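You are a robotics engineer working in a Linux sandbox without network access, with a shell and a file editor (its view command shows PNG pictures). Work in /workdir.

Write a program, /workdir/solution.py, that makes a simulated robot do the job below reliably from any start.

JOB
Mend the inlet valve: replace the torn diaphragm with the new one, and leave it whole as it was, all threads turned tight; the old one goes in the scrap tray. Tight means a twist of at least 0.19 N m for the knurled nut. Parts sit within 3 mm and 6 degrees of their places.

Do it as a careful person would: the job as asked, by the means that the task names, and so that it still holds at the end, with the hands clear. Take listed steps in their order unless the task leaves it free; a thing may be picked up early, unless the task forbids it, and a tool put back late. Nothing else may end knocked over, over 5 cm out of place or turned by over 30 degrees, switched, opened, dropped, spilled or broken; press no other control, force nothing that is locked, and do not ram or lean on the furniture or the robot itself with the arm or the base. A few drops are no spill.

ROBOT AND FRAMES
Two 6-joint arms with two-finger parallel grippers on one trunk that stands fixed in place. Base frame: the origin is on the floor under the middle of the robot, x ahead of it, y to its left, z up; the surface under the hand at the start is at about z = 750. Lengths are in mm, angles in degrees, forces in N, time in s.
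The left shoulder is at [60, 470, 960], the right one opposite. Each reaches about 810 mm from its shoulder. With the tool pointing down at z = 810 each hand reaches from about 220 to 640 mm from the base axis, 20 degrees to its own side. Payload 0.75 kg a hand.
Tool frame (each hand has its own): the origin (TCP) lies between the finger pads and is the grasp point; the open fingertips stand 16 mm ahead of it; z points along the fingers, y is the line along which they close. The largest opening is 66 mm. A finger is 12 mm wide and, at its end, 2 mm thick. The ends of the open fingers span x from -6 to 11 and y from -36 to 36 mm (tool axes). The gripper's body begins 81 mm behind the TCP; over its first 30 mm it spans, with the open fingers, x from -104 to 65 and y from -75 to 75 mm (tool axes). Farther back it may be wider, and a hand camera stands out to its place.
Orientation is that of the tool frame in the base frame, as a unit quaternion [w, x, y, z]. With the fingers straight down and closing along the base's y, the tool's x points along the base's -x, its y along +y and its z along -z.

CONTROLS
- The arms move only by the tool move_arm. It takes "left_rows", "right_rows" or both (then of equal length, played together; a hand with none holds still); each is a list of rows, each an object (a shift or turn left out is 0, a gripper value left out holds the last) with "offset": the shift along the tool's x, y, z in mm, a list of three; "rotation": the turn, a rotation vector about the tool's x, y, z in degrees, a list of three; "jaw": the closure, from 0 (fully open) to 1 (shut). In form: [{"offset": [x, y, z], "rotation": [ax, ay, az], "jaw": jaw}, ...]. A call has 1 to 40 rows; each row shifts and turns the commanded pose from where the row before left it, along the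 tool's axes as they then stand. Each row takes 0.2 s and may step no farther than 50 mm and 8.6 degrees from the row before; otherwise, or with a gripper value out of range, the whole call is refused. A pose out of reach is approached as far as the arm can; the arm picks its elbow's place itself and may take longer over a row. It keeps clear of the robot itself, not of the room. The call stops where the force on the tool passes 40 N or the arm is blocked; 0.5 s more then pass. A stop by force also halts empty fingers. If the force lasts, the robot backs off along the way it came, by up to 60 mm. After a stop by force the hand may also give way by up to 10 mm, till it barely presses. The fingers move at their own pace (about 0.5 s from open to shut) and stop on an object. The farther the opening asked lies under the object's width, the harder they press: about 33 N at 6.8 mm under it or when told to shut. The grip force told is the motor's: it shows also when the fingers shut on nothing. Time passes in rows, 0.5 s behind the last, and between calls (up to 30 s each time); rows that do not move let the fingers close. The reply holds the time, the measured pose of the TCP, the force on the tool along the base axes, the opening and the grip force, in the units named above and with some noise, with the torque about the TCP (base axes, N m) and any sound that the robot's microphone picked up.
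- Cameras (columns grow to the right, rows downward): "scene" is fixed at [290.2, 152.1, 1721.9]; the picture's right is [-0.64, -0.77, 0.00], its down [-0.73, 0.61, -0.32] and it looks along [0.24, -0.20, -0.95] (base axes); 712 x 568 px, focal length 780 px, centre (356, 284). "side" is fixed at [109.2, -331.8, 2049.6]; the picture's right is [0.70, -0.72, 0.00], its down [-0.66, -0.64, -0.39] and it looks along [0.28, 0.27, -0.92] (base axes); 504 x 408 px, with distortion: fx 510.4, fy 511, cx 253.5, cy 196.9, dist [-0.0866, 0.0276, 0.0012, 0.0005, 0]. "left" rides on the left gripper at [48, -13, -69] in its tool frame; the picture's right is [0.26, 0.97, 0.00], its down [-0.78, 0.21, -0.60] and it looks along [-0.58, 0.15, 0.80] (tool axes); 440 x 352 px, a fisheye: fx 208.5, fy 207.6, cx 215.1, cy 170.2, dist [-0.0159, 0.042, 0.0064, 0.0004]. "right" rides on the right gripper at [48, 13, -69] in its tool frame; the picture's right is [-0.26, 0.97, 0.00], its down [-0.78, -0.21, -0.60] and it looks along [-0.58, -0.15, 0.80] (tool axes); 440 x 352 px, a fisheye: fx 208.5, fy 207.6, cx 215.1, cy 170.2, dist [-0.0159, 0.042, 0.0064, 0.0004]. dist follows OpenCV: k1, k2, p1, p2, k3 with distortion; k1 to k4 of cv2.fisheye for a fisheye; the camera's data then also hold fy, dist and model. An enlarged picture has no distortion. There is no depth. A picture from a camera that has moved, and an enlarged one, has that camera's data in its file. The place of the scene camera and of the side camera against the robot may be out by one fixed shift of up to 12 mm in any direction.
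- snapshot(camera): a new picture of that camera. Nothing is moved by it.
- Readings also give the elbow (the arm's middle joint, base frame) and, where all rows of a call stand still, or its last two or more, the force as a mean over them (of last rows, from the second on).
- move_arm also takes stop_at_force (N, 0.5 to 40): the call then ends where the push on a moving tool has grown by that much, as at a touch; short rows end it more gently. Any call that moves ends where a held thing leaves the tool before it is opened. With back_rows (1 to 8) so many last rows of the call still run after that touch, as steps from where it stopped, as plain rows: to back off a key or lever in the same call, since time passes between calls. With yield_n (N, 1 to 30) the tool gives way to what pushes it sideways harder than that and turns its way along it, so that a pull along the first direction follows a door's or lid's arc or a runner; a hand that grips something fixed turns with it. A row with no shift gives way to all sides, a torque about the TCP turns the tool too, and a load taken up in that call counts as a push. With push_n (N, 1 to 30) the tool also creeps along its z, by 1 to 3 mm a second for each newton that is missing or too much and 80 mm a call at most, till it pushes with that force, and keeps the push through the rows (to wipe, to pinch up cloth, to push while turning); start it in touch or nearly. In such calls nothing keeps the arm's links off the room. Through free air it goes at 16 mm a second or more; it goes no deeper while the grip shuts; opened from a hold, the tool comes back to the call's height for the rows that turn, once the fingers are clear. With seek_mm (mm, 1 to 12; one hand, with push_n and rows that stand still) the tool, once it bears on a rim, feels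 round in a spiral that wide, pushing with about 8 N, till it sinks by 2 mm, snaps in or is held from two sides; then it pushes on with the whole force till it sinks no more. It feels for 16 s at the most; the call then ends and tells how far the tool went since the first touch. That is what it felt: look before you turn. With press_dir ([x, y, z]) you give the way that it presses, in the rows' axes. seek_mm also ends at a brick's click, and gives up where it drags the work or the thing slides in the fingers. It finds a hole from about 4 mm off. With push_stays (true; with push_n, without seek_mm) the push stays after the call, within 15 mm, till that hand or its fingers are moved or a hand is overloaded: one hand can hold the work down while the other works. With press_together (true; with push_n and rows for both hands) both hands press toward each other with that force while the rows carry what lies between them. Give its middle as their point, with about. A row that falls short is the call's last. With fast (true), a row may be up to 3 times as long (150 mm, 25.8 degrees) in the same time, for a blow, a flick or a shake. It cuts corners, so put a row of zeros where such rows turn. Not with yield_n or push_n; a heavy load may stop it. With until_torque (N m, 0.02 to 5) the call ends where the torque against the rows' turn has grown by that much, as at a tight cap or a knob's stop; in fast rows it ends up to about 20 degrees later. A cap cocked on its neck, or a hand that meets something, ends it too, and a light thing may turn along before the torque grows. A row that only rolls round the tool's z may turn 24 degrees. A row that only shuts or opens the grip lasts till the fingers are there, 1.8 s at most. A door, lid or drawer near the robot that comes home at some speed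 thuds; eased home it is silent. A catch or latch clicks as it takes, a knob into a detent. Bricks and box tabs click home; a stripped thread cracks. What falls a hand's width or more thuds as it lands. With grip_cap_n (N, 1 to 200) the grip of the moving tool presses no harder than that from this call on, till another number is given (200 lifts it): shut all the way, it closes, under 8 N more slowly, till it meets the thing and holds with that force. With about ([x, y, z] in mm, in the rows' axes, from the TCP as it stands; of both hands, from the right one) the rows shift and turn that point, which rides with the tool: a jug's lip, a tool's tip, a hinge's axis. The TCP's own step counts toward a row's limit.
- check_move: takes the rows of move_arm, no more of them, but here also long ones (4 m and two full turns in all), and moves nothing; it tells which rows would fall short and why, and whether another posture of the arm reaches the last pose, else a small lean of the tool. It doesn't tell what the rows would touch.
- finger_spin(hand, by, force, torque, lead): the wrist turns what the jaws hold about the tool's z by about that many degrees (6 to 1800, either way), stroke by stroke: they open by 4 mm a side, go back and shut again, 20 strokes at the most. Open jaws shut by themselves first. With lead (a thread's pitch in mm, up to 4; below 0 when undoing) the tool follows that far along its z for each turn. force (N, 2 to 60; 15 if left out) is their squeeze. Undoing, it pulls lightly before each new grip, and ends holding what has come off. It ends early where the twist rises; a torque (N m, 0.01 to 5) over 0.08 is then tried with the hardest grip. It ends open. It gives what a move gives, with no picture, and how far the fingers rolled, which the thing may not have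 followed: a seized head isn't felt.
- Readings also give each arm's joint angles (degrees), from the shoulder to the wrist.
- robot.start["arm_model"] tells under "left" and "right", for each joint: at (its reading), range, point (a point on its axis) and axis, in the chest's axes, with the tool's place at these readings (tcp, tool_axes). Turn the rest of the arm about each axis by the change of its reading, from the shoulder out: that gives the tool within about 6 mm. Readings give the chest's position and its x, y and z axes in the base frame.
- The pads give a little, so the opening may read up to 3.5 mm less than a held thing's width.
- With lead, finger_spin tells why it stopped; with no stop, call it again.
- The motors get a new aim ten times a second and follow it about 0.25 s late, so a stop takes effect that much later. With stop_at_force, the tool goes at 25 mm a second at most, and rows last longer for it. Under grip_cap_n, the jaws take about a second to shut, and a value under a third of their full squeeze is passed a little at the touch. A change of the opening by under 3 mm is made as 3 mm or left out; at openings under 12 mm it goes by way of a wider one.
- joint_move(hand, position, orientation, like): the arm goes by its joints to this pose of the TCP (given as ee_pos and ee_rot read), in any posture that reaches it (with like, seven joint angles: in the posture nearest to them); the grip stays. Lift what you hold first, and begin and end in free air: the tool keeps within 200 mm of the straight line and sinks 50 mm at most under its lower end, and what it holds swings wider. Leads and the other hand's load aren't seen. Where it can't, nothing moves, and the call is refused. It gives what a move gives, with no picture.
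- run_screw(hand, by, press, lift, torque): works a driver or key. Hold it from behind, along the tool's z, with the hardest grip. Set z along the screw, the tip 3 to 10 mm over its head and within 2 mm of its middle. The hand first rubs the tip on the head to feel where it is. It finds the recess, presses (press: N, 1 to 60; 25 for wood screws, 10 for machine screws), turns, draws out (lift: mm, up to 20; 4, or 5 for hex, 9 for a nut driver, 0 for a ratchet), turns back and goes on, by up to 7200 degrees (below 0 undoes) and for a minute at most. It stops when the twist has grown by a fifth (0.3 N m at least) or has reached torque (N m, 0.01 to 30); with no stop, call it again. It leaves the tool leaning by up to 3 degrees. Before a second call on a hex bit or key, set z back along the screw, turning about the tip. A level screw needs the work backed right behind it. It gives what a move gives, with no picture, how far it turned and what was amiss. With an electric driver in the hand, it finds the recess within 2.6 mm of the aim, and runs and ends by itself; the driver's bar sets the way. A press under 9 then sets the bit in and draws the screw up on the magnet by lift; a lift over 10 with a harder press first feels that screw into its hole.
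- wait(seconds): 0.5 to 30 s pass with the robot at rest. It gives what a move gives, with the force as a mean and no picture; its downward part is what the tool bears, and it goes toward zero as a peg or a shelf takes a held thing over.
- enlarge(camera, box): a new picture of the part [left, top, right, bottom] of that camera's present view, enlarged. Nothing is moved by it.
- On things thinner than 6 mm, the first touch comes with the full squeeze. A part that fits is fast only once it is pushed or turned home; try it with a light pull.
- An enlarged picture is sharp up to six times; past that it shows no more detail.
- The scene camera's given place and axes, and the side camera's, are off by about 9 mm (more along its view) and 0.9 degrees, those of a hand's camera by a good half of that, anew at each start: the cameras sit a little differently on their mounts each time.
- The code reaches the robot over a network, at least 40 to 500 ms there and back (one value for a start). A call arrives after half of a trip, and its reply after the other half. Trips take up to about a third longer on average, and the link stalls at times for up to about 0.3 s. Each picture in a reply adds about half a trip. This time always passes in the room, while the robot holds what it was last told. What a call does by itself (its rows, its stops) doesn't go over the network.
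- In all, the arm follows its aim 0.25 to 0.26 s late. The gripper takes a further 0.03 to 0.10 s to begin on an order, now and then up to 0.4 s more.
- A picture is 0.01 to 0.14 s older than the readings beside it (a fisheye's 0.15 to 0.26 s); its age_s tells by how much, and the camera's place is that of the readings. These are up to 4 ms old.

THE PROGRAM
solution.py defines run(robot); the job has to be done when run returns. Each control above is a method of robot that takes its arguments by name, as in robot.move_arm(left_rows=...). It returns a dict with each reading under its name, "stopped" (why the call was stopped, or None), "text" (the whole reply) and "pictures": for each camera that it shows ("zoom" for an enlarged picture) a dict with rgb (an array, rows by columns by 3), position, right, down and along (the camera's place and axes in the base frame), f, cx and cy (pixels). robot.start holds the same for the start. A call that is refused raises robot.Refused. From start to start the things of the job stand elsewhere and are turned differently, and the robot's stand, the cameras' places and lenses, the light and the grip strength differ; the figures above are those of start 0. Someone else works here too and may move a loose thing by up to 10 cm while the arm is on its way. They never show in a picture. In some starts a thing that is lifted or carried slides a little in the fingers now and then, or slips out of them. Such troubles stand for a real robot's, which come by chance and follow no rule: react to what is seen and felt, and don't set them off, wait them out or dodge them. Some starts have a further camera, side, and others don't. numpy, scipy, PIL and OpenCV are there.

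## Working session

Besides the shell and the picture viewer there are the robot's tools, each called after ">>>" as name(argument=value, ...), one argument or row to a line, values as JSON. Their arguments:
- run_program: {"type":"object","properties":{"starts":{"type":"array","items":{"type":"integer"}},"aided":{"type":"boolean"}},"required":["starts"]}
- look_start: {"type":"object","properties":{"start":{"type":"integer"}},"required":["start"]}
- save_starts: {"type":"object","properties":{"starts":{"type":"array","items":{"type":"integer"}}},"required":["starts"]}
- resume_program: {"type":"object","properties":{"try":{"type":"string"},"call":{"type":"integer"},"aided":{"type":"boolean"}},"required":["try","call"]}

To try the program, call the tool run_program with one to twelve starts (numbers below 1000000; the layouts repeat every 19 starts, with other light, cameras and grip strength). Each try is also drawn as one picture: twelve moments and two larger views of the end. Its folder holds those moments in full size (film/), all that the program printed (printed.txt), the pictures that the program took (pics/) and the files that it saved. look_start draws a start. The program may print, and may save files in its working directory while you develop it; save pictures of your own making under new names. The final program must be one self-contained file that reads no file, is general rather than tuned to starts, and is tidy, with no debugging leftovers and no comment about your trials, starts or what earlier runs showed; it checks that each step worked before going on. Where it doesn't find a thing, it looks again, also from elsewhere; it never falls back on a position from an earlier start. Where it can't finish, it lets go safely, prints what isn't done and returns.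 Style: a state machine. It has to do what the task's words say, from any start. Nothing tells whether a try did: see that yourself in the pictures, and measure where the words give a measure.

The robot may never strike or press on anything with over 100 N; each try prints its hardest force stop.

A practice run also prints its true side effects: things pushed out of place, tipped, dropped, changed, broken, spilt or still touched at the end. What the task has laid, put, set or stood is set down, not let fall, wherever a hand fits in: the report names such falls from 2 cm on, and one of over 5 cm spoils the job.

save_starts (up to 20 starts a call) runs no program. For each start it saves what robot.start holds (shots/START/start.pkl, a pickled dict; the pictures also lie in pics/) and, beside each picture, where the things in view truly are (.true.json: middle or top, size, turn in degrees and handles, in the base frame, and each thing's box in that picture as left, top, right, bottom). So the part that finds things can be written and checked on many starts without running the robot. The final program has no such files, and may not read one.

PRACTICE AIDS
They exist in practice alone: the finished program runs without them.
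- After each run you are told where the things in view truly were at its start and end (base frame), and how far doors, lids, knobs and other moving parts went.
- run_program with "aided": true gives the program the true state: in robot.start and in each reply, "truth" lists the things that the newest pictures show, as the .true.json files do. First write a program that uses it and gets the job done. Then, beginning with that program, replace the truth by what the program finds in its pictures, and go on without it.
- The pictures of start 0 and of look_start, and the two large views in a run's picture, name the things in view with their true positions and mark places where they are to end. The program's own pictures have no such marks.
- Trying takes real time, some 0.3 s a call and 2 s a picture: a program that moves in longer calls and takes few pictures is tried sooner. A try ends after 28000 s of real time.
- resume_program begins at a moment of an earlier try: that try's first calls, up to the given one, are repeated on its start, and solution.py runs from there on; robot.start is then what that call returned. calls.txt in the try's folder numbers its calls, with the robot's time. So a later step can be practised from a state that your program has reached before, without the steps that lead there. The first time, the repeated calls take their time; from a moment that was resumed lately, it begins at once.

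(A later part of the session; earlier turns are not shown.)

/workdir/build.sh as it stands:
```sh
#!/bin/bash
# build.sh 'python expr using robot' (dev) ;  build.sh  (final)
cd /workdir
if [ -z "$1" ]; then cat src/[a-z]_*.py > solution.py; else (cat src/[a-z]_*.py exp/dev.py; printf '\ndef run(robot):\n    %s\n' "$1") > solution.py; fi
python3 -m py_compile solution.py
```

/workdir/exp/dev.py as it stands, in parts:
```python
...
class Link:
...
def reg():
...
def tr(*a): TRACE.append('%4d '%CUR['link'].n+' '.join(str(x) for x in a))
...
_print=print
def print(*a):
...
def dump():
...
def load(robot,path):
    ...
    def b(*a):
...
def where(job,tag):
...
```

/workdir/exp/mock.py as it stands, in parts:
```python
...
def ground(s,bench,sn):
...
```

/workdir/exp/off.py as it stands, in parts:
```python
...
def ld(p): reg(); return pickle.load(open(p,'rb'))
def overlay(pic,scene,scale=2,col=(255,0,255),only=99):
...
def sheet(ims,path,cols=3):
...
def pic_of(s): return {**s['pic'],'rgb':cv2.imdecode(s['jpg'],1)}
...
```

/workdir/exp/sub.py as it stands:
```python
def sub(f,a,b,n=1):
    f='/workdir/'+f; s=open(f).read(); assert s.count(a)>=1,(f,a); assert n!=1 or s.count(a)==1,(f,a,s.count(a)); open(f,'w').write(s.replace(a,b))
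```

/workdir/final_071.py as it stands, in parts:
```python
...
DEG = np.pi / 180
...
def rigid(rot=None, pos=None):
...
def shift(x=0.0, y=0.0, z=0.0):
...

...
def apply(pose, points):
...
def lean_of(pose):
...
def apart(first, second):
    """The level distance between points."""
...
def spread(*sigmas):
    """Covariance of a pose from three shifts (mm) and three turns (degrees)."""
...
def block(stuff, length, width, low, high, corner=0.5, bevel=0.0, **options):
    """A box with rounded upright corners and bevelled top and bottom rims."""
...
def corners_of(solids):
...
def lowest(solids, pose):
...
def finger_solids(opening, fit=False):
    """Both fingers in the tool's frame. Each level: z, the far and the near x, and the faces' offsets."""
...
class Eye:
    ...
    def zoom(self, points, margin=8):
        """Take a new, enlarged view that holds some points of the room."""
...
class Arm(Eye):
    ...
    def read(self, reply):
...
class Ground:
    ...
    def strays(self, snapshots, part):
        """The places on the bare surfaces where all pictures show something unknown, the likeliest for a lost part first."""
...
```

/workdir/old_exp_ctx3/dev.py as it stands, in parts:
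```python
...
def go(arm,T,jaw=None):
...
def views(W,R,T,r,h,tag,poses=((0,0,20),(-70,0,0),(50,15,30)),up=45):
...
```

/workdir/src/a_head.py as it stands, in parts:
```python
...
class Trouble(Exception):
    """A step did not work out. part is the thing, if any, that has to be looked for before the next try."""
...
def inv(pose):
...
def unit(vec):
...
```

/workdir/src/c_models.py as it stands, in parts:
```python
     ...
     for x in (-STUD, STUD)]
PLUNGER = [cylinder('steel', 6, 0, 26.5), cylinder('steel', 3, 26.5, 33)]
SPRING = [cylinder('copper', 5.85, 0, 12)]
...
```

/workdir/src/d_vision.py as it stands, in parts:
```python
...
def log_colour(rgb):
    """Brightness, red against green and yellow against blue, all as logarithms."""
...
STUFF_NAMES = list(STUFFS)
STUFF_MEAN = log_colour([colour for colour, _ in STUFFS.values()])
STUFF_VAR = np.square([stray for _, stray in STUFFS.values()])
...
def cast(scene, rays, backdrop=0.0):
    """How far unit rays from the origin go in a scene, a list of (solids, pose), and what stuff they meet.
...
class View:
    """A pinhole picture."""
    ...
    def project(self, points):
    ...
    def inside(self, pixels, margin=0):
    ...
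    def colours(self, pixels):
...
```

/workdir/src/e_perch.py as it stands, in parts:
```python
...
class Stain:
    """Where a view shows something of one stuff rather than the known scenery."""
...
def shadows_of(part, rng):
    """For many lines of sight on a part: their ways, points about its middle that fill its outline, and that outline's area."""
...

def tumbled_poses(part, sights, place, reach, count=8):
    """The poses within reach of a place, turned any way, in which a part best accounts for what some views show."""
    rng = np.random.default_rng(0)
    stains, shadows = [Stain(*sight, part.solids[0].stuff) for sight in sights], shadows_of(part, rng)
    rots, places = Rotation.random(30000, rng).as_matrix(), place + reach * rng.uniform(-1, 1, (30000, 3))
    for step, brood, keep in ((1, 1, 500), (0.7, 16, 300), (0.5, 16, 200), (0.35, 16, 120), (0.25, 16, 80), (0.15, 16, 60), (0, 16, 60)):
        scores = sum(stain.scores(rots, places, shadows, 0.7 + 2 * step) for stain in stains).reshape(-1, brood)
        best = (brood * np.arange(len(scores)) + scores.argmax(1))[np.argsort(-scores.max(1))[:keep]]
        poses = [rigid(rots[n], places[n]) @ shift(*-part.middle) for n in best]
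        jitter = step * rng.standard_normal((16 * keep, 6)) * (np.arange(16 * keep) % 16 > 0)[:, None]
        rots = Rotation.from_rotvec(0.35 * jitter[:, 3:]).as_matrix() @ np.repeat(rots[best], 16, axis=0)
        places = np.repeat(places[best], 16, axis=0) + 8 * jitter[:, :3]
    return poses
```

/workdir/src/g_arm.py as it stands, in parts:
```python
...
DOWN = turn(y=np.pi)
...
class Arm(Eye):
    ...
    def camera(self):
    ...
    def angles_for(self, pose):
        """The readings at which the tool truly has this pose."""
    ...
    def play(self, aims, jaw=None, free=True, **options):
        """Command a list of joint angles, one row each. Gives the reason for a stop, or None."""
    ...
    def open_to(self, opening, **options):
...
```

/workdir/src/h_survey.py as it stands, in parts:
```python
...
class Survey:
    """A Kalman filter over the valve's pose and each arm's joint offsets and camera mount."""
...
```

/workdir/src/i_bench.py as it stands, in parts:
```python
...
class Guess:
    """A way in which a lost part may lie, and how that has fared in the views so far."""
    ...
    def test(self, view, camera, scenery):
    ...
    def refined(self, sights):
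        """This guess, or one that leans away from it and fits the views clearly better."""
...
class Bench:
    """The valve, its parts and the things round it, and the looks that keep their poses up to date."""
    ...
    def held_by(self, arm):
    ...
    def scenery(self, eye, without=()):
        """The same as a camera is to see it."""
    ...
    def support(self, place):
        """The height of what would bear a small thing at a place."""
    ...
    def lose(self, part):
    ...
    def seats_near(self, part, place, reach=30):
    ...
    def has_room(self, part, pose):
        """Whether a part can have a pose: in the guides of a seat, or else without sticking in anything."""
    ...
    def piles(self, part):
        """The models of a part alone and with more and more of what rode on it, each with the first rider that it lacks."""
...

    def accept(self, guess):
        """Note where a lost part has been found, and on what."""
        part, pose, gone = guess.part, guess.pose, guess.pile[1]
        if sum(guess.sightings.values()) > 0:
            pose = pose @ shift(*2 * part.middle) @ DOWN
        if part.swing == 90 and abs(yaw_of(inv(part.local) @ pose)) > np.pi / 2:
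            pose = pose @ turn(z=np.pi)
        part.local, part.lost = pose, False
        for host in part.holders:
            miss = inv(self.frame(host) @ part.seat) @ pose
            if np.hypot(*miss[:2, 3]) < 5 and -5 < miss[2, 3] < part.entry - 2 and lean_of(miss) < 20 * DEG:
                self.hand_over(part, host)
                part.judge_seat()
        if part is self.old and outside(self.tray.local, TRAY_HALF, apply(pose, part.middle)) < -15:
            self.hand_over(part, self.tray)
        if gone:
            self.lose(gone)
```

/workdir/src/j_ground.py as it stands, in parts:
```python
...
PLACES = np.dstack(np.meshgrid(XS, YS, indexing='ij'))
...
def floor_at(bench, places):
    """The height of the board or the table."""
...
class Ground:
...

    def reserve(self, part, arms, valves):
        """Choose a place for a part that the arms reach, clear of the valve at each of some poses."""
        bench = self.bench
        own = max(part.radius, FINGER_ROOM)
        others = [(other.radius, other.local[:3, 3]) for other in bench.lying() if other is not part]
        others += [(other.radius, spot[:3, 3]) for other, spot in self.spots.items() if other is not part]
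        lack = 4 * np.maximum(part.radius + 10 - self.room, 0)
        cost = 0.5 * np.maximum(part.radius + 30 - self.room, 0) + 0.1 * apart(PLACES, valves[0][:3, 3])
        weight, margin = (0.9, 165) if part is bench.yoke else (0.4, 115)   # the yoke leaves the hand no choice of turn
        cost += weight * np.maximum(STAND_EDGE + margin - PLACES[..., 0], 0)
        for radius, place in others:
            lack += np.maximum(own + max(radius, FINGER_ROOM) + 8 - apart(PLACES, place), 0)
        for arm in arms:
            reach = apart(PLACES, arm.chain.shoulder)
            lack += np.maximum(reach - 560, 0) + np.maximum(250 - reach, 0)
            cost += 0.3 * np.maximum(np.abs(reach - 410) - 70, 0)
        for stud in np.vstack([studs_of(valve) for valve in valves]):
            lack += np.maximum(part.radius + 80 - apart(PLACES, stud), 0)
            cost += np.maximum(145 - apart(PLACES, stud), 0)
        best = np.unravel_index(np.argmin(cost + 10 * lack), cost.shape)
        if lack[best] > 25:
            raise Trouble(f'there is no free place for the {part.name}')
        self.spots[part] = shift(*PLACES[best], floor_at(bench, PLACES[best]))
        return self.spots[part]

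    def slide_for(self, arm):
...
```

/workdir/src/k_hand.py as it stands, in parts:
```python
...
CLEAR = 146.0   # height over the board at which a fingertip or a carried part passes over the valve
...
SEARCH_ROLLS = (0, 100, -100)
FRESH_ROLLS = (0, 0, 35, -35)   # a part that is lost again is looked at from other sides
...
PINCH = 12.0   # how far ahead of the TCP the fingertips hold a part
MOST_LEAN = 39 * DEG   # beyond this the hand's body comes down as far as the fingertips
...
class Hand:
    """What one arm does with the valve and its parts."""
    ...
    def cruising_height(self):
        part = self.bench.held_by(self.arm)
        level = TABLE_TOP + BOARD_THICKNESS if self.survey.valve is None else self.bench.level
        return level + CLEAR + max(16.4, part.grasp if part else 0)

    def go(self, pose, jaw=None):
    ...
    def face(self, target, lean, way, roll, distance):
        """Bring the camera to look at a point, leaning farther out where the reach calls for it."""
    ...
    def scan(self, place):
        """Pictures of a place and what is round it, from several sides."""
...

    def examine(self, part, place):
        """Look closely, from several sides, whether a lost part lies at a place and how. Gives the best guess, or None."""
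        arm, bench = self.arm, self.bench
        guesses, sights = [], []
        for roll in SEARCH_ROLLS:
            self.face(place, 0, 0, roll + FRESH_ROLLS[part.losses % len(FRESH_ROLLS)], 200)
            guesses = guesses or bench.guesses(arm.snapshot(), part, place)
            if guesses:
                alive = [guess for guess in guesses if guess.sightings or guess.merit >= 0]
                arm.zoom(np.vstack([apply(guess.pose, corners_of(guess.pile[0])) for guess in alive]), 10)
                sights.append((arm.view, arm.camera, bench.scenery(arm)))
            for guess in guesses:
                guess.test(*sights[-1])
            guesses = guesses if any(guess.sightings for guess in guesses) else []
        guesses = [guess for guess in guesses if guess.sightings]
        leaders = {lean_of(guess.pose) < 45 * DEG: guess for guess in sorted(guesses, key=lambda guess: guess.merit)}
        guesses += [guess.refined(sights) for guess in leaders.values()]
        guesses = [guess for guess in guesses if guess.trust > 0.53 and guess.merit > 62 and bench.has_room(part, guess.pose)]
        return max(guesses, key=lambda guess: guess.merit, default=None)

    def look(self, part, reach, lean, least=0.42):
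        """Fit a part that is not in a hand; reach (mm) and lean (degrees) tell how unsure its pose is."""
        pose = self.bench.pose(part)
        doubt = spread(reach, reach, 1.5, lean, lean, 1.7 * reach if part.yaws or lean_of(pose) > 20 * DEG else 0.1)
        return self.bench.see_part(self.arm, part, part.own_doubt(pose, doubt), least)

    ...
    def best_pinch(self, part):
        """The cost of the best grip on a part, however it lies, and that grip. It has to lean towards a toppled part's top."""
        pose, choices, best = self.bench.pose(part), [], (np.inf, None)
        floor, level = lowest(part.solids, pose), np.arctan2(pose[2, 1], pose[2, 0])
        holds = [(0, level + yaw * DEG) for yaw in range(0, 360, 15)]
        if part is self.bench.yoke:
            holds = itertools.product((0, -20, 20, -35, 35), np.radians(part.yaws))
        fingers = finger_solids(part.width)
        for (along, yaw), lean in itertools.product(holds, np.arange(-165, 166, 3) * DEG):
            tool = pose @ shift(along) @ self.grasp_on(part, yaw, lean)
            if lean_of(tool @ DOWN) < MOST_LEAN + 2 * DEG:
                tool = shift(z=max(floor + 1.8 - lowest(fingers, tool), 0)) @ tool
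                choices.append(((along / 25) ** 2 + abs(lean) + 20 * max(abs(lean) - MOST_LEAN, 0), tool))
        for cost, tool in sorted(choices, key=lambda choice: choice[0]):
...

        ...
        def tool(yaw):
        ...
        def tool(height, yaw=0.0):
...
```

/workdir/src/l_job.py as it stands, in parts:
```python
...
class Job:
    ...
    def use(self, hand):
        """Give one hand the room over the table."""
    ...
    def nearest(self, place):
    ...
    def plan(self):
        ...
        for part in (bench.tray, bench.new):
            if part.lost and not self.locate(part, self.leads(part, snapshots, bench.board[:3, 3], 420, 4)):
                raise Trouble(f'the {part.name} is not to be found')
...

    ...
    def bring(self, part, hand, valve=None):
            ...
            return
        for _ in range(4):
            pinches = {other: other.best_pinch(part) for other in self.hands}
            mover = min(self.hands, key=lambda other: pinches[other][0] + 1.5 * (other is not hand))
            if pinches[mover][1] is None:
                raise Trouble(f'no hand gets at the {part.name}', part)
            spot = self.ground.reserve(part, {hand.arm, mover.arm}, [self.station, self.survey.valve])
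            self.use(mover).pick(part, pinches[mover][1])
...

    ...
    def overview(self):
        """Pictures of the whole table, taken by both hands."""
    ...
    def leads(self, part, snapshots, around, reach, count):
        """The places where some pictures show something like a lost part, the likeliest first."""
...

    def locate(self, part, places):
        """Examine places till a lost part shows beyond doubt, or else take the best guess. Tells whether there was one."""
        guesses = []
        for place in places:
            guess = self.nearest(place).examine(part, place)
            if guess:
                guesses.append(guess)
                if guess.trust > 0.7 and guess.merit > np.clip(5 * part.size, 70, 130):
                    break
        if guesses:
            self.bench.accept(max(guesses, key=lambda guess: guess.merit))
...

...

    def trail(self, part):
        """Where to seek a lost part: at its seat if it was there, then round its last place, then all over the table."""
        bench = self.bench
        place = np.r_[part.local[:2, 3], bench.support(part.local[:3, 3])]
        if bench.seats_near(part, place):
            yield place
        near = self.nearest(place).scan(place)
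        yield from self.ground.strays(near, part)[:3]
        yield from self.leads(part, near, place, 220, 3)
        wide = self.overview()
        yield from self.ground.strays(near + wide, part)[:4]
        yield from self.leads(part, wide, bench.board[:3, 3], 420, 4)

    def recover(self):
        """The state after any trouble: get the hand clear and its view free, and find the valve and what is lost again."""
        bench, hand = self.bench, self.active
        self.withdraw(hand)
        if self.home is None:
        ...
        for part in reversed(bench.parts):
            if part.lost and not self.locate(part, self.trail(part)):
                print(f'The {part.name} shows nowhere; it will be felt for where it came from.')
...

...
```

View /tmp/o.png

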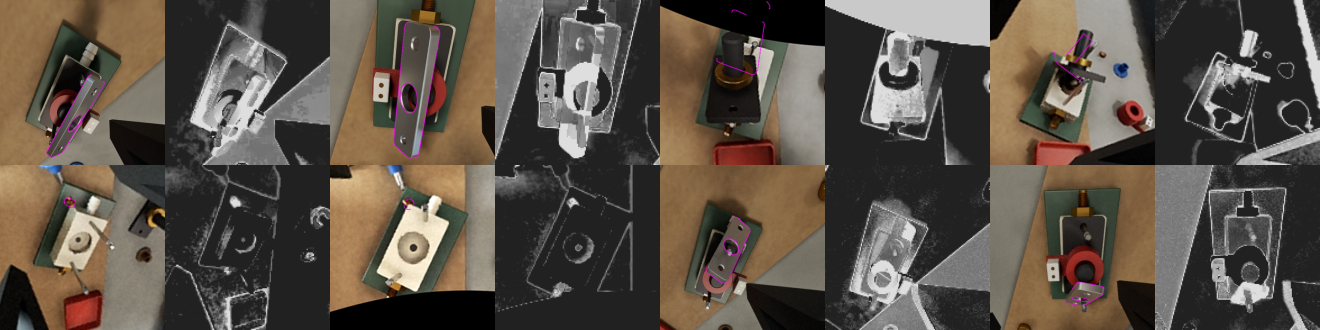

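```bash
cd /workdir && python3 - <<'EOF'
exec(open('exp/sub.py').read())
s=open('src/e_perch.py').read()
s=s[:s.index("def tumbled_poses")]+'''def tumbled_poses(part, sights, place, reach):
    """The poses within reach of a place in which a part best accounts for the views. Many are drawn, and the best ones bred."""
    rng, brood = np.random.default_rng(0), 16
    stains, shadows = [Stain(*sight, part.solids[0].stuff) for sight in sights], shadows_of(part, rng)
    rots = Rotation.random(80000, rng).as_matrix()
    rots = rots[rots[:, 2, 2] > min(0, *(rest[2, 2] for rest in part.rests)) - 0.1][:2500 * brood]
    places = place + reach * rng.uniform(-1, 1, (len(rots), 3))
    for step, keep in ((1, 600), (0.7, 400), (0.5, 250), (0.35, 120), (0.25, 80), (0.15, 60), (0, 14)):
        scores = sum(stain.scores(rots, places, shadows, 0.7 + 2 * step) for stain in stains).reshape(-1, brood)
        best = np.repeat((brood * np.arange(len(scores)) + scores.argmax(1))[np.argsort(-scores.max(1))[:keep]], brood)
        jitter = step * rng.standard_normal((len(best), 6))
        jitter[::brood] = 0
        rots, places = Rotation.from_rotvec(0.35 * jitter[:, 3:]).as_matrix() @ rots[best], places[best] + 8 * jitter[:, :3]
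    return [rigid(rot, middle) @ shift(*-part.middle) for rot, middle in zip(rots[::brood], places[::brood])]
'''
open('src/e_perch.py','w').write(s)
sub('src/k_hand.py',"""        guesses = [guess for guess in guesses if guess.sightings]
        leaders = {lean_of(guess.pose) < 45 * DEG: guess for guess in sorted(guesses, key=lambda guess: guess.merit)}
        guesses += [guess.refined(sights) for guess in leaders.values()]
        guesses = [guess for guess in guesses if guess.trust > 0.53 and guess.merit > 62 and bench.has_room(part, guess.pose)]
        return max(guesses, key=lambda guess: guess.merit, default=None)
""","""        return bench.best_of(guesses, sights)

    def examine_valve(self, part):
        \"\"\"Look from several sides whether a lost part has come to rest on the valve. Gives the best guess, or None.\"\"\"
        arm, bench = self.arm, self.bench
        middle, sights = apply(self.survey.valve, [0, 0, 75]), []
        for roll in SEARCH_ROLLS:
            self.face(middle, 0, 0, roll + FRESH_ROLLS[part.losses % len(FRESH_ROLLS)], 215)
            arm.zoom(apply(self.survey.valve, corners_of([block('any', 170, 115, 0, 1), block('any', 140, 80, 140, 150)])))
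            sights.append((arm.view, arm.camera, bench.scenery(arm)))
        guesses = [Guess(part, pile, pose, spread(4, 4, 5, 7, 7, 7))
                   for pose in tumbled_poses(part, sights, middle, 80) for pile in bench.piles(part)]
        for sight, guess in itertools.product(sights, guesses):
            guess.test(*sight)
        return bench.best_of(guesses, sights)
""")
sub('src/i_bench.py',"""    def accept(self, guess):""","""    def best_of(self, guesses, sights):
        \"\"\"The guess that has fared best in some views, if any has fared well enough.\"\"\"
        guesses = [guess for guess in guesses if guess.sightings]
        leaders = {lean_of(guess.pose) < 45 * DEG: guess for guess in sorted(guesses, key=lambda guess: guess.merit)}
        guesses += [guess.refined(sights) for guess in leaders.values()]
        good = [guess for guess in guesses if guess.trust > 0.53 and guess.merit > 62 and self.has_room(guess.part, guess.pose)]
        return max(good, key=lambda guess: guess.merit, default=None)

    def accept(self, guess):""")
sub('src/k_hand.py',"""        return level + CLEAR + max(16.4, part.grasp if part else 0)
""","""        hang = max(part.grasp, self.arm.tool[2, 3] - lowest(part.solids, self.bench.pose(part)) - 8) if part else 0
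        return level + CLEAR + max(16.4, hang)
""")
sub('src/k_hand.py',"""        fingers = finger_solids(part.width)
        for (along""","""        fingers, spare = finger_solids(part.width), (2 + 0.3 * max(floor - self.bench.level - 5, 0)) * DEG
        for (along""")
sub('src/k_hand.py',"< MOST_LEAN + 2 * DEG:","< MOST_LEAN + spare:")
sub('src/l_job.py',"""    def locate(self, part, places):
        \"\"\"Examine places till a lost part shows beyond doubt, or else take the best guess. Tells whether there was one.\"\"\"
        guesses = []
        for place in places:
            guess = self.nearest(place).examine(part, place)
            if guess:
                guesses.append(guess)
                if guess.trust > 0.7 and guess.merit > np.clip(5 * part.size, 70, 130):
                    break
""","""    def examined(self, part, places):
        return (self.nearest(place).examine(part, place) for place in places)

    def locate(self, findings):
        \"\"\"Go on seeking till a lost part shows beyond doubt, or else take the best guess. Tells whether there was one.\"\"\"
        guesses = []
        for guess in filter(None, findings):
            guesses.append(guess)
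            if guess.trust > 0.7 and guess.merit > np.clip(5 * guess.part.size, 70, 130):
                break
""")
sub('src/l_job.py',"not self.locate(part, self.leads(part, snapshots, bench.board[:3, 3], 420, 4)):","not self.locate(self.examined(part, self.leads(part, snapshots, bench.board[:3, 3], 420, 4))):")
sub('src/l_job.py',"self.locate(part, self.trail(part))","self.locate(self.trail(part))")
s=open('src/l_job.py').read()
a=s.index("    def trail(self, part):"); b=s.index("    def recover(self):")
s=s[:a]+'''    def trail(self, part):
        """Seek a lost part at its seat and on the valve if it was near them, then round its last place, then everywhere."""
        bench = self.bench
        place = np.r_[part.local[:2, 3], bench.support(part.local[:3, 3])]
        if bench.seats_near(part, place):
            yield from self.examined(part, [place])
        if apart(place, self.survey.valve[:3, 3]) < 130:
            yield self.use(self.worker).examine_valve(part)
        near = self.nearest(place).scan(place)
        yield from self.examined(part, self.ground.strays(near, part)[:3])
        yield from self.examined(part, self.leads(part, near, place, 220, 3))
        wide = self.overview()
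        yield from self.examined(part, self.ground.strays(near + wide, part)[:4])
        yield from self.examined(part, self.leads(part, wide, bench.board[:3, 3], 420, 4))
        yield self.use(self.worker).examine_valve(part)

'''+s[b:]
open('src/l_job.py','w').write(s)
EOF
cat >> exp/dev.py <<'EOF'
_tp=tumbled_poses
def tumbled_poses(part,sights,place,reach):
    r=_tp(part,sights,place,reach)
    if CUR:
        tr('  tumbled',part.name,'; '.join('%s L%.0f'%((apply(p,part.middle)-place+[0,0,75]).round(),lean_of(p)/DEG) for p in r[:3])); reg()
        pickle.dump((part.name,place,[({**v.pic,'rgb':cv2.imdecode(v.jpg,1)},c,o) for v,c,o in sights],CUR['link'].last.get('truth')),open('tumbled%d.pkl'%CUR['link'].n,'wb'))
    return r
EOF
python3 - <<'EOF'
import json
print({k:v for k,v in json.load(open('/workdir/runs/071_start170/pics/672_zoom.json')).items() if k in 'f'})
EOF
```

```text
{'f': 392.3}
```

```bash
cd /workdir && python3 - <<'EOF'
exec(open('exp/sub.py').read())
s=open('src/i_bench.py').read(); a=s.index("    def best_of("); b=s.index("    def accept("); open('src/i_bench.py','w').write(s[:a]+s[b:])
s=open('src/k_hand.py').read(); a=s.index("        return bench.best_of(guesses, sights)"); b=s.index("    def look(self, part")
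s=s[:a]+'''        guesses = [guess for guess in guesses if guess.sightings]
        leaders = {lean_of(guess.pose) < 45 * DEG: guess for guess in sorted(guesses, key=lambda guess: guess.merit)}
        guesses += [guess.refined(sights) for guess in leaders.values()]
        guesses = [guess for guess in guesses if guess.trust > 0.53 and guess.merit > 62 and bench.has_room(part, guess.pose)]
        return max(guesses, key=lambda guess: guess.merit, default=None)

    def examine_valve(self, part):
        """Look whether a lost part has come to rest on the valve, where it can lie any way. Gives the best guess, or None."""
        arm, bench = self.arm, self.bench
        middle, sights = apply(self.survey.valve, [0, 0, 75]), []
        for roll in SEARCH_ROLLS:
            self.face(middle, 0, 0, roll + FRESH_ROLLS[part.losses % len(FRESH_ROLLS)], 215)
            arm.zoom(apply(self.survey.valve, corners_of(VALVE_ROOM)))
            sights.append((arm.view, arm.camera, bench.scenery(arm)))
        guesses = [Guess(part, pile, pose, spread(4, 4, 5, 7, 7, 7))
                   for pose in tumbled_poses(part, sights, middle, 80) for pile in bench.piles(part)]
        for sight, guess in itertools.product(sights, guesses):
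            guess.test(*sight)
        poses = [guess.pose for guess in sorted(guesses, key=lambda guess: -guess.merit)[:5] if guess.merit > 10]
        places = [apply(pose, part.middle) for pose in poses]
        guesses = [Guess(part, pile, pose, spread(3, 3, 4, 7, 7, 7))
                   for pose, place in zip(poses, places) if apart(place, places[0]) < 30 for pile in bench.piles(part)]
        return self.examine(part, places[0], guesses) if guesses else None

'''+s[b:]
open('src/k_hand.py','w').write(s)
sub('src/k_hand.py',"    def examine(self, part, place):","    def examine(self, part, place, guesses=()):")
sub('src/k_hand.py',"""        arm, bench = self.arm, self.bench
        guesses, sights = [], []
""","""        arm, bench, sights = self.arm, self.bench, []
""")
sub('src/c_models.py',"PLUNGER = [","VALVE_ROOM = [block('any', 170, 115, 0, 20), block('any', 140, 80, 20, 150)]   # holds whatever may lie on the valve\nPLUNGER = [")
EOF
cat > exp/perch2.py <<'EOF'
exec(open('/workdir/exp/off.py').read())
class R: start={}; Refused=Exception
cases=ld('/workdir/exp/perch.pkl')
job=load(R,'/workdir/runs/068_start111/s0384_recover.pkl'); b=job.bench; part=b.yoke; b.lose(part)
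for key in ('111','170'):
    name,valve,views=cases[key]; sights=[(View(p),c,o) for p,c,o in views][-3:]; job.survey.valve=valve; link=CUR.pop('link')
    gs=[Guess(part,(part.solids,None),p,spread(4,4,5,7,7,7)) for p in tumbled_poses(part,sights,apply(valve,[0,0,75]),80)]
    for s,g in itertools.product(sights,gs): g.test(*s)
    g=max(gs,key=lambda g:g.merit); CUR['link']=link; part.lost=True; _print([x.merit for x in gs],b.has_room(part,g.pose)); b.accept(g)
    for h in job.hands:
        c,gr=h.best_pinch(part)
        _print(key,h.arm.name,c,gr is not None and (apply(gr,[0,0,PINCH]).round(),lean_of(gr@DOWN)/DEG,lean_of(part.local@gr@DOWN)/DEG,(h.arm.angles_for(part.local@gr)/DEG).round()))
EOF
python3 -W ignore exp/perch2.py; awk 'length>130{print FILENAME": "FNR}' src/*.py
```

```text
[417, 367, 360, -84, 42, -127, -17, -11, -15, -101, -84, -68, -83, -136] True
111 right 6.12434017967305 (array([-22.,   1.,   7.]), np.float64(8.999999999996852), np.float64(56.73964284914442), array([ 67.,  31., 100., -77.,  46.,  22.]))
111 left 6.176915082074426 (array([-18.,   1.,   8.]), np.float64(11.999999999997662), np.float64(57.06417039163669), array([ 73.,  53.,  57., -62.,  69.,  20.]))
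[176, 210, 119, 83, 208, 110, 202, 178, 72, 201, 147, 22, 208, 203] True
170 right 3.1696547731809788 (array([-2., -0.,  5.]), np.float64(38.99999999999986), np.float64(14.554045175535665), array([ 38.,  37.,  77.,  18.,  60., -70.]))
170 left 20.960867423565485 (array([-35.,   0.,   9.]), np.float64(80.99999999999993), np.float64(27.475299433623725), array([ 52.,  58.,  35.,  14.,  62., -30.]))
```

```bash
cd /workdir && grep "STATE recover" runs/068_start111/trace.txt | head -1; grep "STATE recover" runs/068_start106/trace.txt | head -2; ./build.sh "drive(load(robot,'/workdir/runs/068_start111/s0384_recover.pkl' if robot.start['t']<700 else '/workdir/runs/068_start106/s0465_recover.pkl'),'move_plunger')"
```

```text
 384 === STATE recover t 571
 380 === STATE recover t 635
 465 === STATE recover t 763
```

>>> resume_program(
  try="068_start111",
  call=384,
  aided=true,
)

```text
start 111: the program ran to its end; ended at 741 s after 114 calls; force stops 0; side effects: none; picture: runs/072_start111/film.png
truly, at the start (base frame, mm): inlet valve body middle [445.0, -32.0, 816.0], turned -76.0 degrees; new diaphragm middle [411.0, 134.0, 770.0], turned 66.0 degrees; valve bonnet middle [445.0, -32.0, 832.0], turned -76.0 degrees; spacer ring middle [445.0, -32.0, 819.0], turned -76.0 degrees; solenoid coil middle [433.0, -35.0, 839.0], turned -76.0 degrees; yoke plate middle [445.0, -32.0, 857.0], turned -76.0 degrees; coil plug middle [411.0, -40.0, 842.0], turned -76.0 degrees; knurled nut middle [435.0, 5.0, 869.0], turned -76.0 degrees; knurled nut middle [454.0, -69.0, 869.0], turned -76.0 degrees; inlet scrap top [408.0, 238.0, 763.0], turned -89.0 degrees; inlet valve parts board middle [471.0, 24.0, 754.0], turned -89.0 degrees; scrap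 tray middle [408.0, 238.0, 770.0], turned -89.0 degrees
truly, at the end (base frame, mm): inlet valve body middle [420.0, -60.0, 816.0], turned -71.0 degrees; new diaphragm middle [284.0, 38.0, 761.0], turned 37.0 degrees; plunger middle [420.0, -60.0, 819.0], turned -71.0 degrees; return spring middle [420.0, -60.0, 835.0], turned -71.0 degrees; valve bonnet middle [288.0, -137.0, 781.0], turned -120.0 degrees; spacer ring middle [288.0, -136.0, 768.0], turned -120.0 degrees; solenoid coil middle [493.0, -218.0, 774.0], turned -119.0 degrees; yoke plate middle [419.0, -378.0, 754.0], turned -180.0 degrees; coil plug middle [472.0, -206.0, 777.0], turned -119.0 degrees; knurled nut middle [407.0, -238.0, 766.0], turned 5.0 degrees; knurled nut middle [312.0, -234.0, 757.0], turned 34.0 degrees; torn diaphragm middle [420.0, -60.0, 800.0], turned -71.0 degrees; inlet scrap top [407.0, 237.0, 763.0], turned -89.0 degrees; inlet valve parts board middle [471.0, 23.0, 754.0], turned -89.0 degrees; scrap tray middle [407.0, 237.0, 770.0], turned -89.0 degrees; inlet valve leaflet middle [750.0, 69.0, 883.0], turned -103.0 degrees
```

>>> resume_program(
  try="068_start106",
  call=465,
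  aided=true,
)

```text
start 106: the program ran to its end; ended at 881 s after 63 calls; force stops 0; side effects: none; picture: runs/073_start106/film.png
truly, at the start (base frame, mm): inlet valve body middle [476.0, 47.0, 816.0], turned -102.0 degrees; new diaphragm middle [421.0, -160.0, 770.0], turned -118.0 degrees; valve bonnet middle [476.0, 47.0, 832.0], turned -102.0 degrees; spacer ring middle [476.0, 47.0, 819.0], turned -102.0 degrees; solenoid coil middle [465.0, 49.0, 839.0], turned -102.0 degrees; yoke plate middle [476.0, 47.0, 857.0], turned -102.0 degrees; coil plug middle [442.0, 54.0, 842.0], turned -102.0 degrees; knurled nut middle [484.0, 84.0, 869.0], turned -102.0 degrees; knurled nut middle [469.0, 10.0, 869.0], turned -102.0 degrees; inlet scrap top [428.0, 200.0, 763.0], turned -87.0 degrees; scrap tray middle [428.0, 200.0, 770.0], turned -87.0 degrees; inlet valve parts board middle [500.0, -11.0, 754.0], turned -87.0 degrees
truly, at the end (base frame, mm): inlet valve body middle [429.0, 60.0, 816.0], turned -107.0 degrees; new diaphragm middle [280.0, -42.0, 761.0], turned -89.0 degrees; return spring middle [328.0, -70.0, 756.0], turned -97.0 degrees; valve bonnet middle [438.0, 40.0, 858.0], turned -90.0 degrees; spacer ring middle [438.0, 49.0, 849.0], turned -82.0 degrees; solenoid coil middle [275.0, 76.0, 765.0], turned -121.0 degrees; yoke plate middle [403.0, 381.0, 754.0], turned -31.0 degrees; coil plug middle [255.0, 88.0, 768.0], turned -121.0 degrees; knurled nut middle [321.0, 237.0, 757.0], turned 5.0 degrees; knurled nut middle [526.0, 251.0, 766.0], turned 31.0 degrees; torn diaphragm middle [429.0, 61.0, 804.0], turned -108.0 degrees; inlet scrap top [426.0, 202.0, 763.0], turned -87.0 degrees; scrap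 tray middle [426.0, 202.0, 770.0], turned -87.0 degrees; teal napkin middle [619.0, -456.0, 769.0], its own corners [[691.0, -464.0, 752.0], [665.0, -537.0, 751.0], [624.0, -486.0, 799.0], [642.0, -372.0, 751.0]], 26% lying open; green shorts middle [702.0, 528.0, 781.0], its own corners (two of the hem, then the upper outer ends) [[743.0, 575.0, 751.0], [636.0, 555.0, 751.0], [624.0, 544.0, 784.0], [699.0, 634.0, 752.0]], the middle of its top edge [622.0, 494.0, 807.0], 22% lying open
strip: there is no free place for the bonnet @491
strip: there is no free place for the bonnet @498
strip: there is no free place for the bonnet @505
strip: there is no free place for the bonnet @512
strip: there is no free place for the bonnet @519
strip: there is no free place for the bonnet @526
Not done: the new diaphragm is not fitted; the bonnet is not fitted; the spacer ring is not fitted; the coil is not fitted; the yoke is not fitted; the nuts are not tightened; the torn diaphragm is not in the scrap tray; strip was given up. @528
```

```bash
cd /workdir; grep -v "see#" runs/073_start106/trace.txt | cut -c1-150 | sed -n 1,16p; python3 -W ignore - <<'EOF'
exec(open('/workdir/exp/off.py').read())
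e=ld('/workdir/runs/073_start106/exams.pkl')[0]; g=max(e['guesses'],key=lambda g:g['merit'])
sheet([cv2.resize(overlay(pic_of(v),[(g['solids'],inv(v['cam'])@g['pose'])],1,only=1),None,fx=.6,fy=.6,interpolation=cv2.INTER_AREA) for v in e['views']],'/tmp/o.png')
EOF
```

```text
 465 === STATE recover t 763
 467   jaw 26 25.9
 482   tumbled bonnet [ 15. -19.  34.] L169; [18. 19. 43.] L134; [25. 17. 58.] L132
 482 EXAMINE left bonnet t 789
 491   refined 422 -> 422 [433.  66. 840.] lean 49 yaw 91
 491 FOUND bonnet [433.  66. 840.] lean 49 yaw -89 on None 422 0.88
 491 === STATE strip t 813
 491   pinch right 3.4 lean 24 slant 30
 491   pinch left 6.1 lean 36 slant 33
 491 PRINT strip: there is no free place for the bonnet
 491 === STATE recover t 813
 493   jaw 66.0 65.9
 498 === STATE strip t 827
 498   pinch right 3.4 lean 24 slant 30
 498   pinch left 6.0 lean 36 slant 33
 498 PRINT strip: there is no free place for the bonnetTraceback (most recent call last):
  File "<stdin>", line 2, in <module>
IndexError: list index out of range
```

View /tmp/o.png

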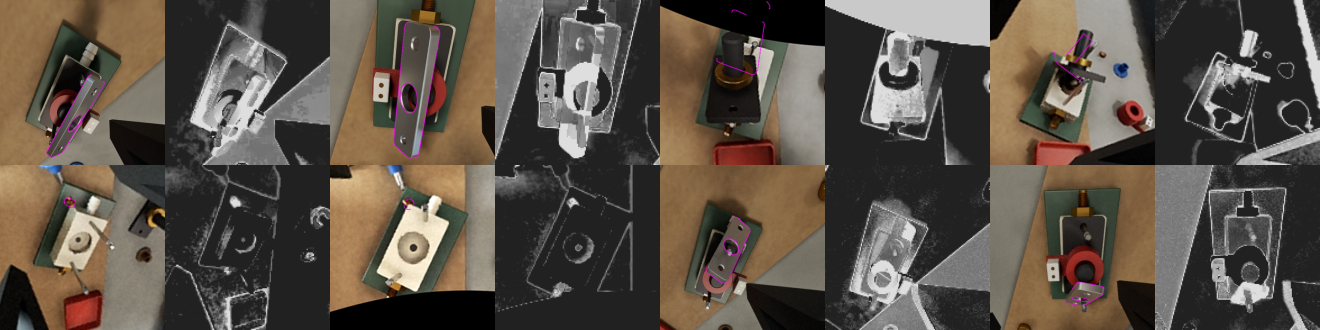

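```bash
cd /workdir && python3 - <<'EOF'
exec(open('exp/sub.py').read())
sub('src/j_ground.py','''    def reserve(self, part, arms, valves):
        """Choose a place for a part that the arms reach, clear of the valve at each of some poses."""
''','''    def best_spot(self, part, arms, valves):
        """A place for a part that the arms reach, clear of the valve at each of some poses; None where there is none."""
''')
sub('src/j_ground.py','''        if lack[best] > 25:
            raise Trouble(f'there is no free place for the {part.name}')
        self.spots[part] = shift(*PLACES[best], floor_at(bench, PLACES[best]))
        return self.spots[part]
''','''        return shift(*PLACES[best], floor_at(bench, PLACES[best])) if lack[best] < 25 else None

    def reserve(self, part, arms, valves):
        spot = self.best_spot(part, arms, valves)
        if spot is None:
            raise Trouble(f'there is no free place for the {part.name}')
        self.spots[part] = spot
        return spot
''')
sub('src/l_job.py','''        for _ in range(4):
            pinches = {other: other.best_pinch(part) for other in self.hands}
            mover = min(self.hands, key=lambda other: pinches[other][0] + 1.5 * (other is not hand))
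''','''        valves = [self.station, self.survey.valve]
        shared = self.ground.best_spot(part, [other.arm for other in self.hands], valves)
        for _ in range(4):
            pinches = {other: other.best_pinch(part) for other in ([hand] if shared is None else self.hands)}
            mover = min(pinches, key=lambda other: pinches[other][0] + 1.5 * (other is not hand))
''')
sub('src/l_job.py',"{hand.arm, mover.arm}, [self.station, self.survey.valve])","{hand.arm, mover.arm}, valves)")
EOF
cat > exp/perch.py <<'EOF'
exec(open('/workdir/exp/off.py').read())
ims=[]
for f in sys.argv[1:]:
    name,place,views,truth=ld('/workdir/runs/'+f.replace(':','/tumbled')+'.pkl'); b=Bench(Survey([]))
    part=[p for p in b.parts if p.name==name][0]; sights=[(View(p),c,o) for p,c,o in views]; t=time.process_time()
    poses=tumbled_poses(part,sights,place,80); pile=b.piles(part)[-1 if name=='bonnet' else 0]
    gs=[Guess(part,pile,p,spread(4,4,5,7,7,7)) for p in poses]
    for s,g in itertools.product(sights,gs): g.test(*s)
    r=max(gs,key=lambda g:g.merit)
    _print(f,name,[x.merit for x in gs],'%.2f'%r.trust,apply(r.pose,part.middle).round(),'L%.0f'%(lean_of(r.pose)/DEG),[t['centre'] for t in truth or [] if name.split()[-1] in t['name']])
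    for (p,c,o),s in zip(views,sights):
        st=Stain(*s,part.solids[0].stuff); a=overlay(p,[(pile[0],inv(c)@r.pose)],1,only=1)
        ims+=[cv2.resize(a,(200,200),interpolation=cv2.INTER_AREA),cv2.resize(np.dstack([np.uint8(128+84*st.gain)]*3),(200,200))]
sheet(ims,'/tmp/o.png',6)
EOF
python3 -W ignore exp/perch.py 073_start106:482
```

```text
073_start106:482 bonnet [54, -37, 65, 49, 53, 55, -162, -63, 49, -27, -54, -50, 57, 179] 0.93 [434.  42. 860.] L49 [[438.0, 40.0, 858.0]]
```

View /tmp/o.png

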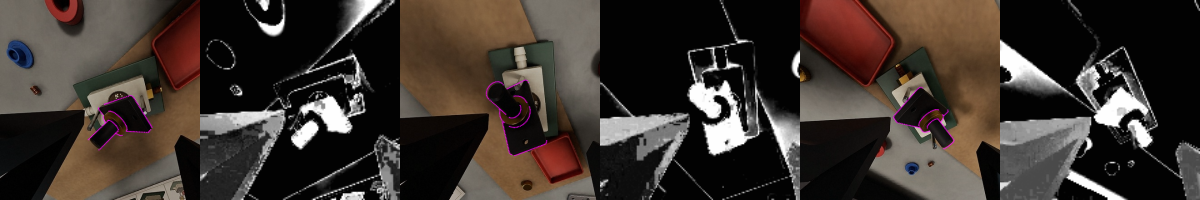

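```bash
cd /workdir && cat > src/e_perch.py <<'EOF'


# ---------------------------------------------------------------- searching for a model in any pose at all

class Stain:
    """Where a view shows this or that stuff rather than the known scenery."""

    def __init__(self, view, camera, scenery):
        self.view, self.camera, self.pitch = view, camera, 3
        pixels = np.dstack(np.meshgrid(*(np.arange(0, size, self.pitch) for size in view.size)))
        self.far, stuffs = (a.reshape(pixels.shape[:2]) for a in cast(scenery, view.rays(pixels.reshape(-1, 2))))
        tone = log_colour(view.colours(pixels))
        means = STUFF_MEAN + np.median(tone - STUFF_MEAN[stuffs], axis=(0, 1))

        def misfit(mean, variance):
            return np.sqrt(np.sum(np.square(tone - mean) / (variance + [0.1, 0, 0]), axis=2))   # anything may lie in shade

        misfits, known = np.dstack(list(map(misfit, means, STUFF_VAR))), np.full(stuffs.shape, 3.5)
        for stuff in np.unique(stuffs):
            alike = (stuffs == stuff) & (misfits[..., stuff] < 3.5)
            mean = np.median(tone[alike], axis=0) if alike.sum() > 30 else means[stuff]
            near = cv2.dilate(np.uint8(stuffs == stuff), np.ones((3, 3)))
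            known = np.minimum(known, np.where(near, misfit(mean, STUFF_VAR[stuff] / 2), np.inf))
        self.gains = np.float32(np.clip(known[..., None] - misfits, -1.5, 1.5))

    def scores(self, rots, places, aspects, blur):
        """How well a model accounts for the stain in each of many poses."""
        ways, points, stuffs, areas = aspects
        rays = places - self.camera[:3, 3]
        way = np.argmax(np.einsum('nij,ni->nj', rots, rays) @ ways.T, axis=1)
        seen = (points[way] @ rots.transpose(0, 2, 1) + rays[:, None]).reshape(-1, 3) @ self.camera[:3, :3]
        pixels = self.view.project(seen)
        columns, rows = np.clip(pixels / self.pitch + 0.5, 0, np.array(self.far.shape[::-1]) - 1).astype(int).T
        shown = self.view.inside(pixels) & (np.linalg.norm(seen, axis=1) < self.far[rows, columns] + 3)
        gains = np.where(shown, cv2.GaussianBlur(self.gains, (0, 0), blur)[rows, columns, stuffs[way].ravel()], -0.4)
        return areas[way] * gains.reshape(len(way), -1).mean(1)


def aspects_of(solids, middle, rng):
    """A model along many lines of sight: their ways, points about middle that fill its outline, their stuffs, and its area."""
    size, aspects = np.linalg.norm(corners_of(solids) - middle, axis=1).max(), []
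    for axes in Rotation.random(300, rng).as_matrix():
        grid = size * np.mgrid[-1:1:36j, -1:1:36j].reshape(2, -1).T
        rays = unit(np.c_[grid, np.full(len(grid), 250)] @ axes)
        far, stuffs = cast([(solids, shift(*250 * axes[2] - middle))], rays)
        hits = np.flatnonzero(np.isfinite(far))
        some = hits[np.linspace(0, len(hits) - 1, 60).astype(int)]
        aspects.append((axes[2], rays[some] * far[some, None] - 250 * axes[2], stuffs[some], len(hits)))
    return [np.array(column) for column in zip(*aspects)]


def tumbled_poses(part, solids, sights, place, reach):
    """The poses within reach of a place in which a part best accounts for the views. Many are drawn, and the best ones bred."""
    rng, brood = np.random.default_rng(0), 16
    stains, aspects = [Stain(*sight) for sight in sights], aspects_of(solids, part.middle, rng)
    rots = Rotation.random(80000, rng).as_matrix()
    rots = rots[rots[:, 2, 2] > min(0, *(rest[2, 2] for rest in part.rests)) - 0.1][:2500 * brood]
    places = place + reach * rng.uniform(-1, 1, (len(rots), 3))
    for step, keep in zip((1.3, 1.3, 1, 0.7, 0.5, 0.35, 0.25, 0.15, 0), (900, 700, 600, 400, 250, 120, 80, 60, 14)):
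        scores = sum(stain.scores(rots, places, aspects, 0.7 + 2 * step) for stain in stains).reshape(-1, brood)
        best = np.repeat((brood * np.arange(len(scores)) + scores.argmax(1))[np.argsort(-scores.max(1))[:keep]], brood)
        jitter = step * rng.standard_normal((len(best), 6))
        jitter[::brood] = 0
        rots, places = Rotation.from_rotvec(0.35 * jitter[:, 3:]).as_matrix() @ rots[best], places[best] + 8 * jitter[:, :3]
    return [rigid(rot, middle) @ shift(*-part.middle) for rot, middle in zip(rots[::brood], places[::brood])]
EOF
python3 - <<'EOF'
exec(open('exp/sub.py').read())
sub('src/k_hand.py',"for pose in tumbled_poses(part, sights, middle, 80) for pile in bench.piles(part)]","for pile in bench.piles(part)[:2] for pose in tumbled_poses(part, pile[0], sights, middle, 80)]")
sub('src/c_models.py',"[block('any', 170, 115, 0, 20), block('any', 140, 80, 20, 150)]","[block('any', 170, 115, 0, 20), block('any', 120, 60, 20, 130)]")
sub('exp/perch.py',"poses=tumbled_poses(part,sights,place,80); pile=b.piles(part)[-1 if name=='bonnet' else 0]","pile=b.piles(part)[-1 if name=='bonnet' else 0]; poses=tumbled_poses(part,pile[0],sights,place,80); t=time.process_time()-t")
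sub('exp/perch.py',"_print(f,name,","_print(f,name,'%.1fs'%t,")
sub('exp/perch2.py',"tumbled_poses(part,sights","tumbled_poses(part,part.solids,sights")
sub('exp/dev.py',"def tumbled_poses(part,sights,place,reach):\n    r=_tp(part,sights","def tumbled_poses(part,solids,sights,place,reach):\n    r=_tp(part,solids,sights")
EOF
python3 -W ignore exp/perch.py 073_start106:482 072_start111:$(ls runs/072_start111 | grep tumbled | tr -dc 0-9); python3 -W ignore exp/perch2.py | grep True
```

```text
073_start106:482 bonnet 1.9s [175, 184, 176, 174, 178, 178, 182, -64, 177, 178, 182, 183, 177, 183] 0.95 [434.  42. 860.] L49 [[438.0, 40.0, 858.0]]
[403, 417, 418, 414, -9, 415, 414, 416, 365, 417, 396, 415, 418, 413] True
[161, 209, 174, 204, 182, 117, 138, 207, 160, 108, 155, 178, 157, 182] TrueTraceback (most recent call last):
  File "/workdir/exp/perch.py", line 12, in <module>
    st=Stain(*s,part.solids[0].stuff); a=overlay(p,[(pile[0],inv(c)@r.pose)],1,only=1)
TypeError: Stain.__init__() takes 4 positional arguments but 5 were given
```

```bash
cd /workdir && python3 - <<'EOF'
exec(open('exp/sub.py').read())
sub('exp/perch.py',"st=Stain(*s,part.solids[0].stuff)","st=Stain(*s)")
sub('exp/perch.py',"84*st.gain)","84*st.gains[...,STUFF_NAMES.index(part.solids[0].stuff)])")
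EOF
cat >> exp/dev.py <<'EOF'
def perch(job,count):
    """practice only: let some parts fall over the valve"""
    link=CUR['link']; rng=np.random.default_rng([int(abs(v)*10) for v in link.start['right_ee_pos']+link.start['right_wrist_force']])
    menu=[('take_off_nuts','knurled nut'),('strip','yoke'),('strip','coil'),('strip','bonnet'),('take_out_old','torn diaphragm'),('build_up','bonnet'),('build_up','coil'),('build_up','yoke'),('run_nuts_down','knurled nut')]
    todo=[menu[i] for i in rng.choice(len(menu),count,replace=False)]; go=Hand.go
    def g(s,pose,jaw=None):
        part=s.bench.held_by(s.arm); arm=s.arm
        if part and (job.state,part.name) in todo:
            todo.remove((job.state,part.name)); v=s.survey.valve; d=rng.uniform([-45,-25],[45,25])
            goal=rigid(arm.tool[:3,:3],np.r_[apply(v,[*d,0])[:2],s.cruising_height()])
            go(s,goal); print('DRILL',part.name,d.round()); arm.open_to(min(arm.opening+14,66)); arm.play([arm.aim]*3); arm.open_to(0); raise Trouble('dropped')
        go(s,pose,jaw)
    Hand.go=g; globals()['TRIES']=6
    return job
EOF
./build.sh "drive(begin(robot))" && timeout 500 python3 -W ignore exp/mock.py 3 2>&1 | tail -2; awk 'length>130{print FILENAME": "FNR}' src/*.py; ./build.sh "drive(perch(begin(robot),3))"
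```

```text
The valve is mended, its nuts took 0.35 and 0.35 N m, and the torn diaphragm lies in the scrap tray. @744
mock 3 t 1102 calls 744
```

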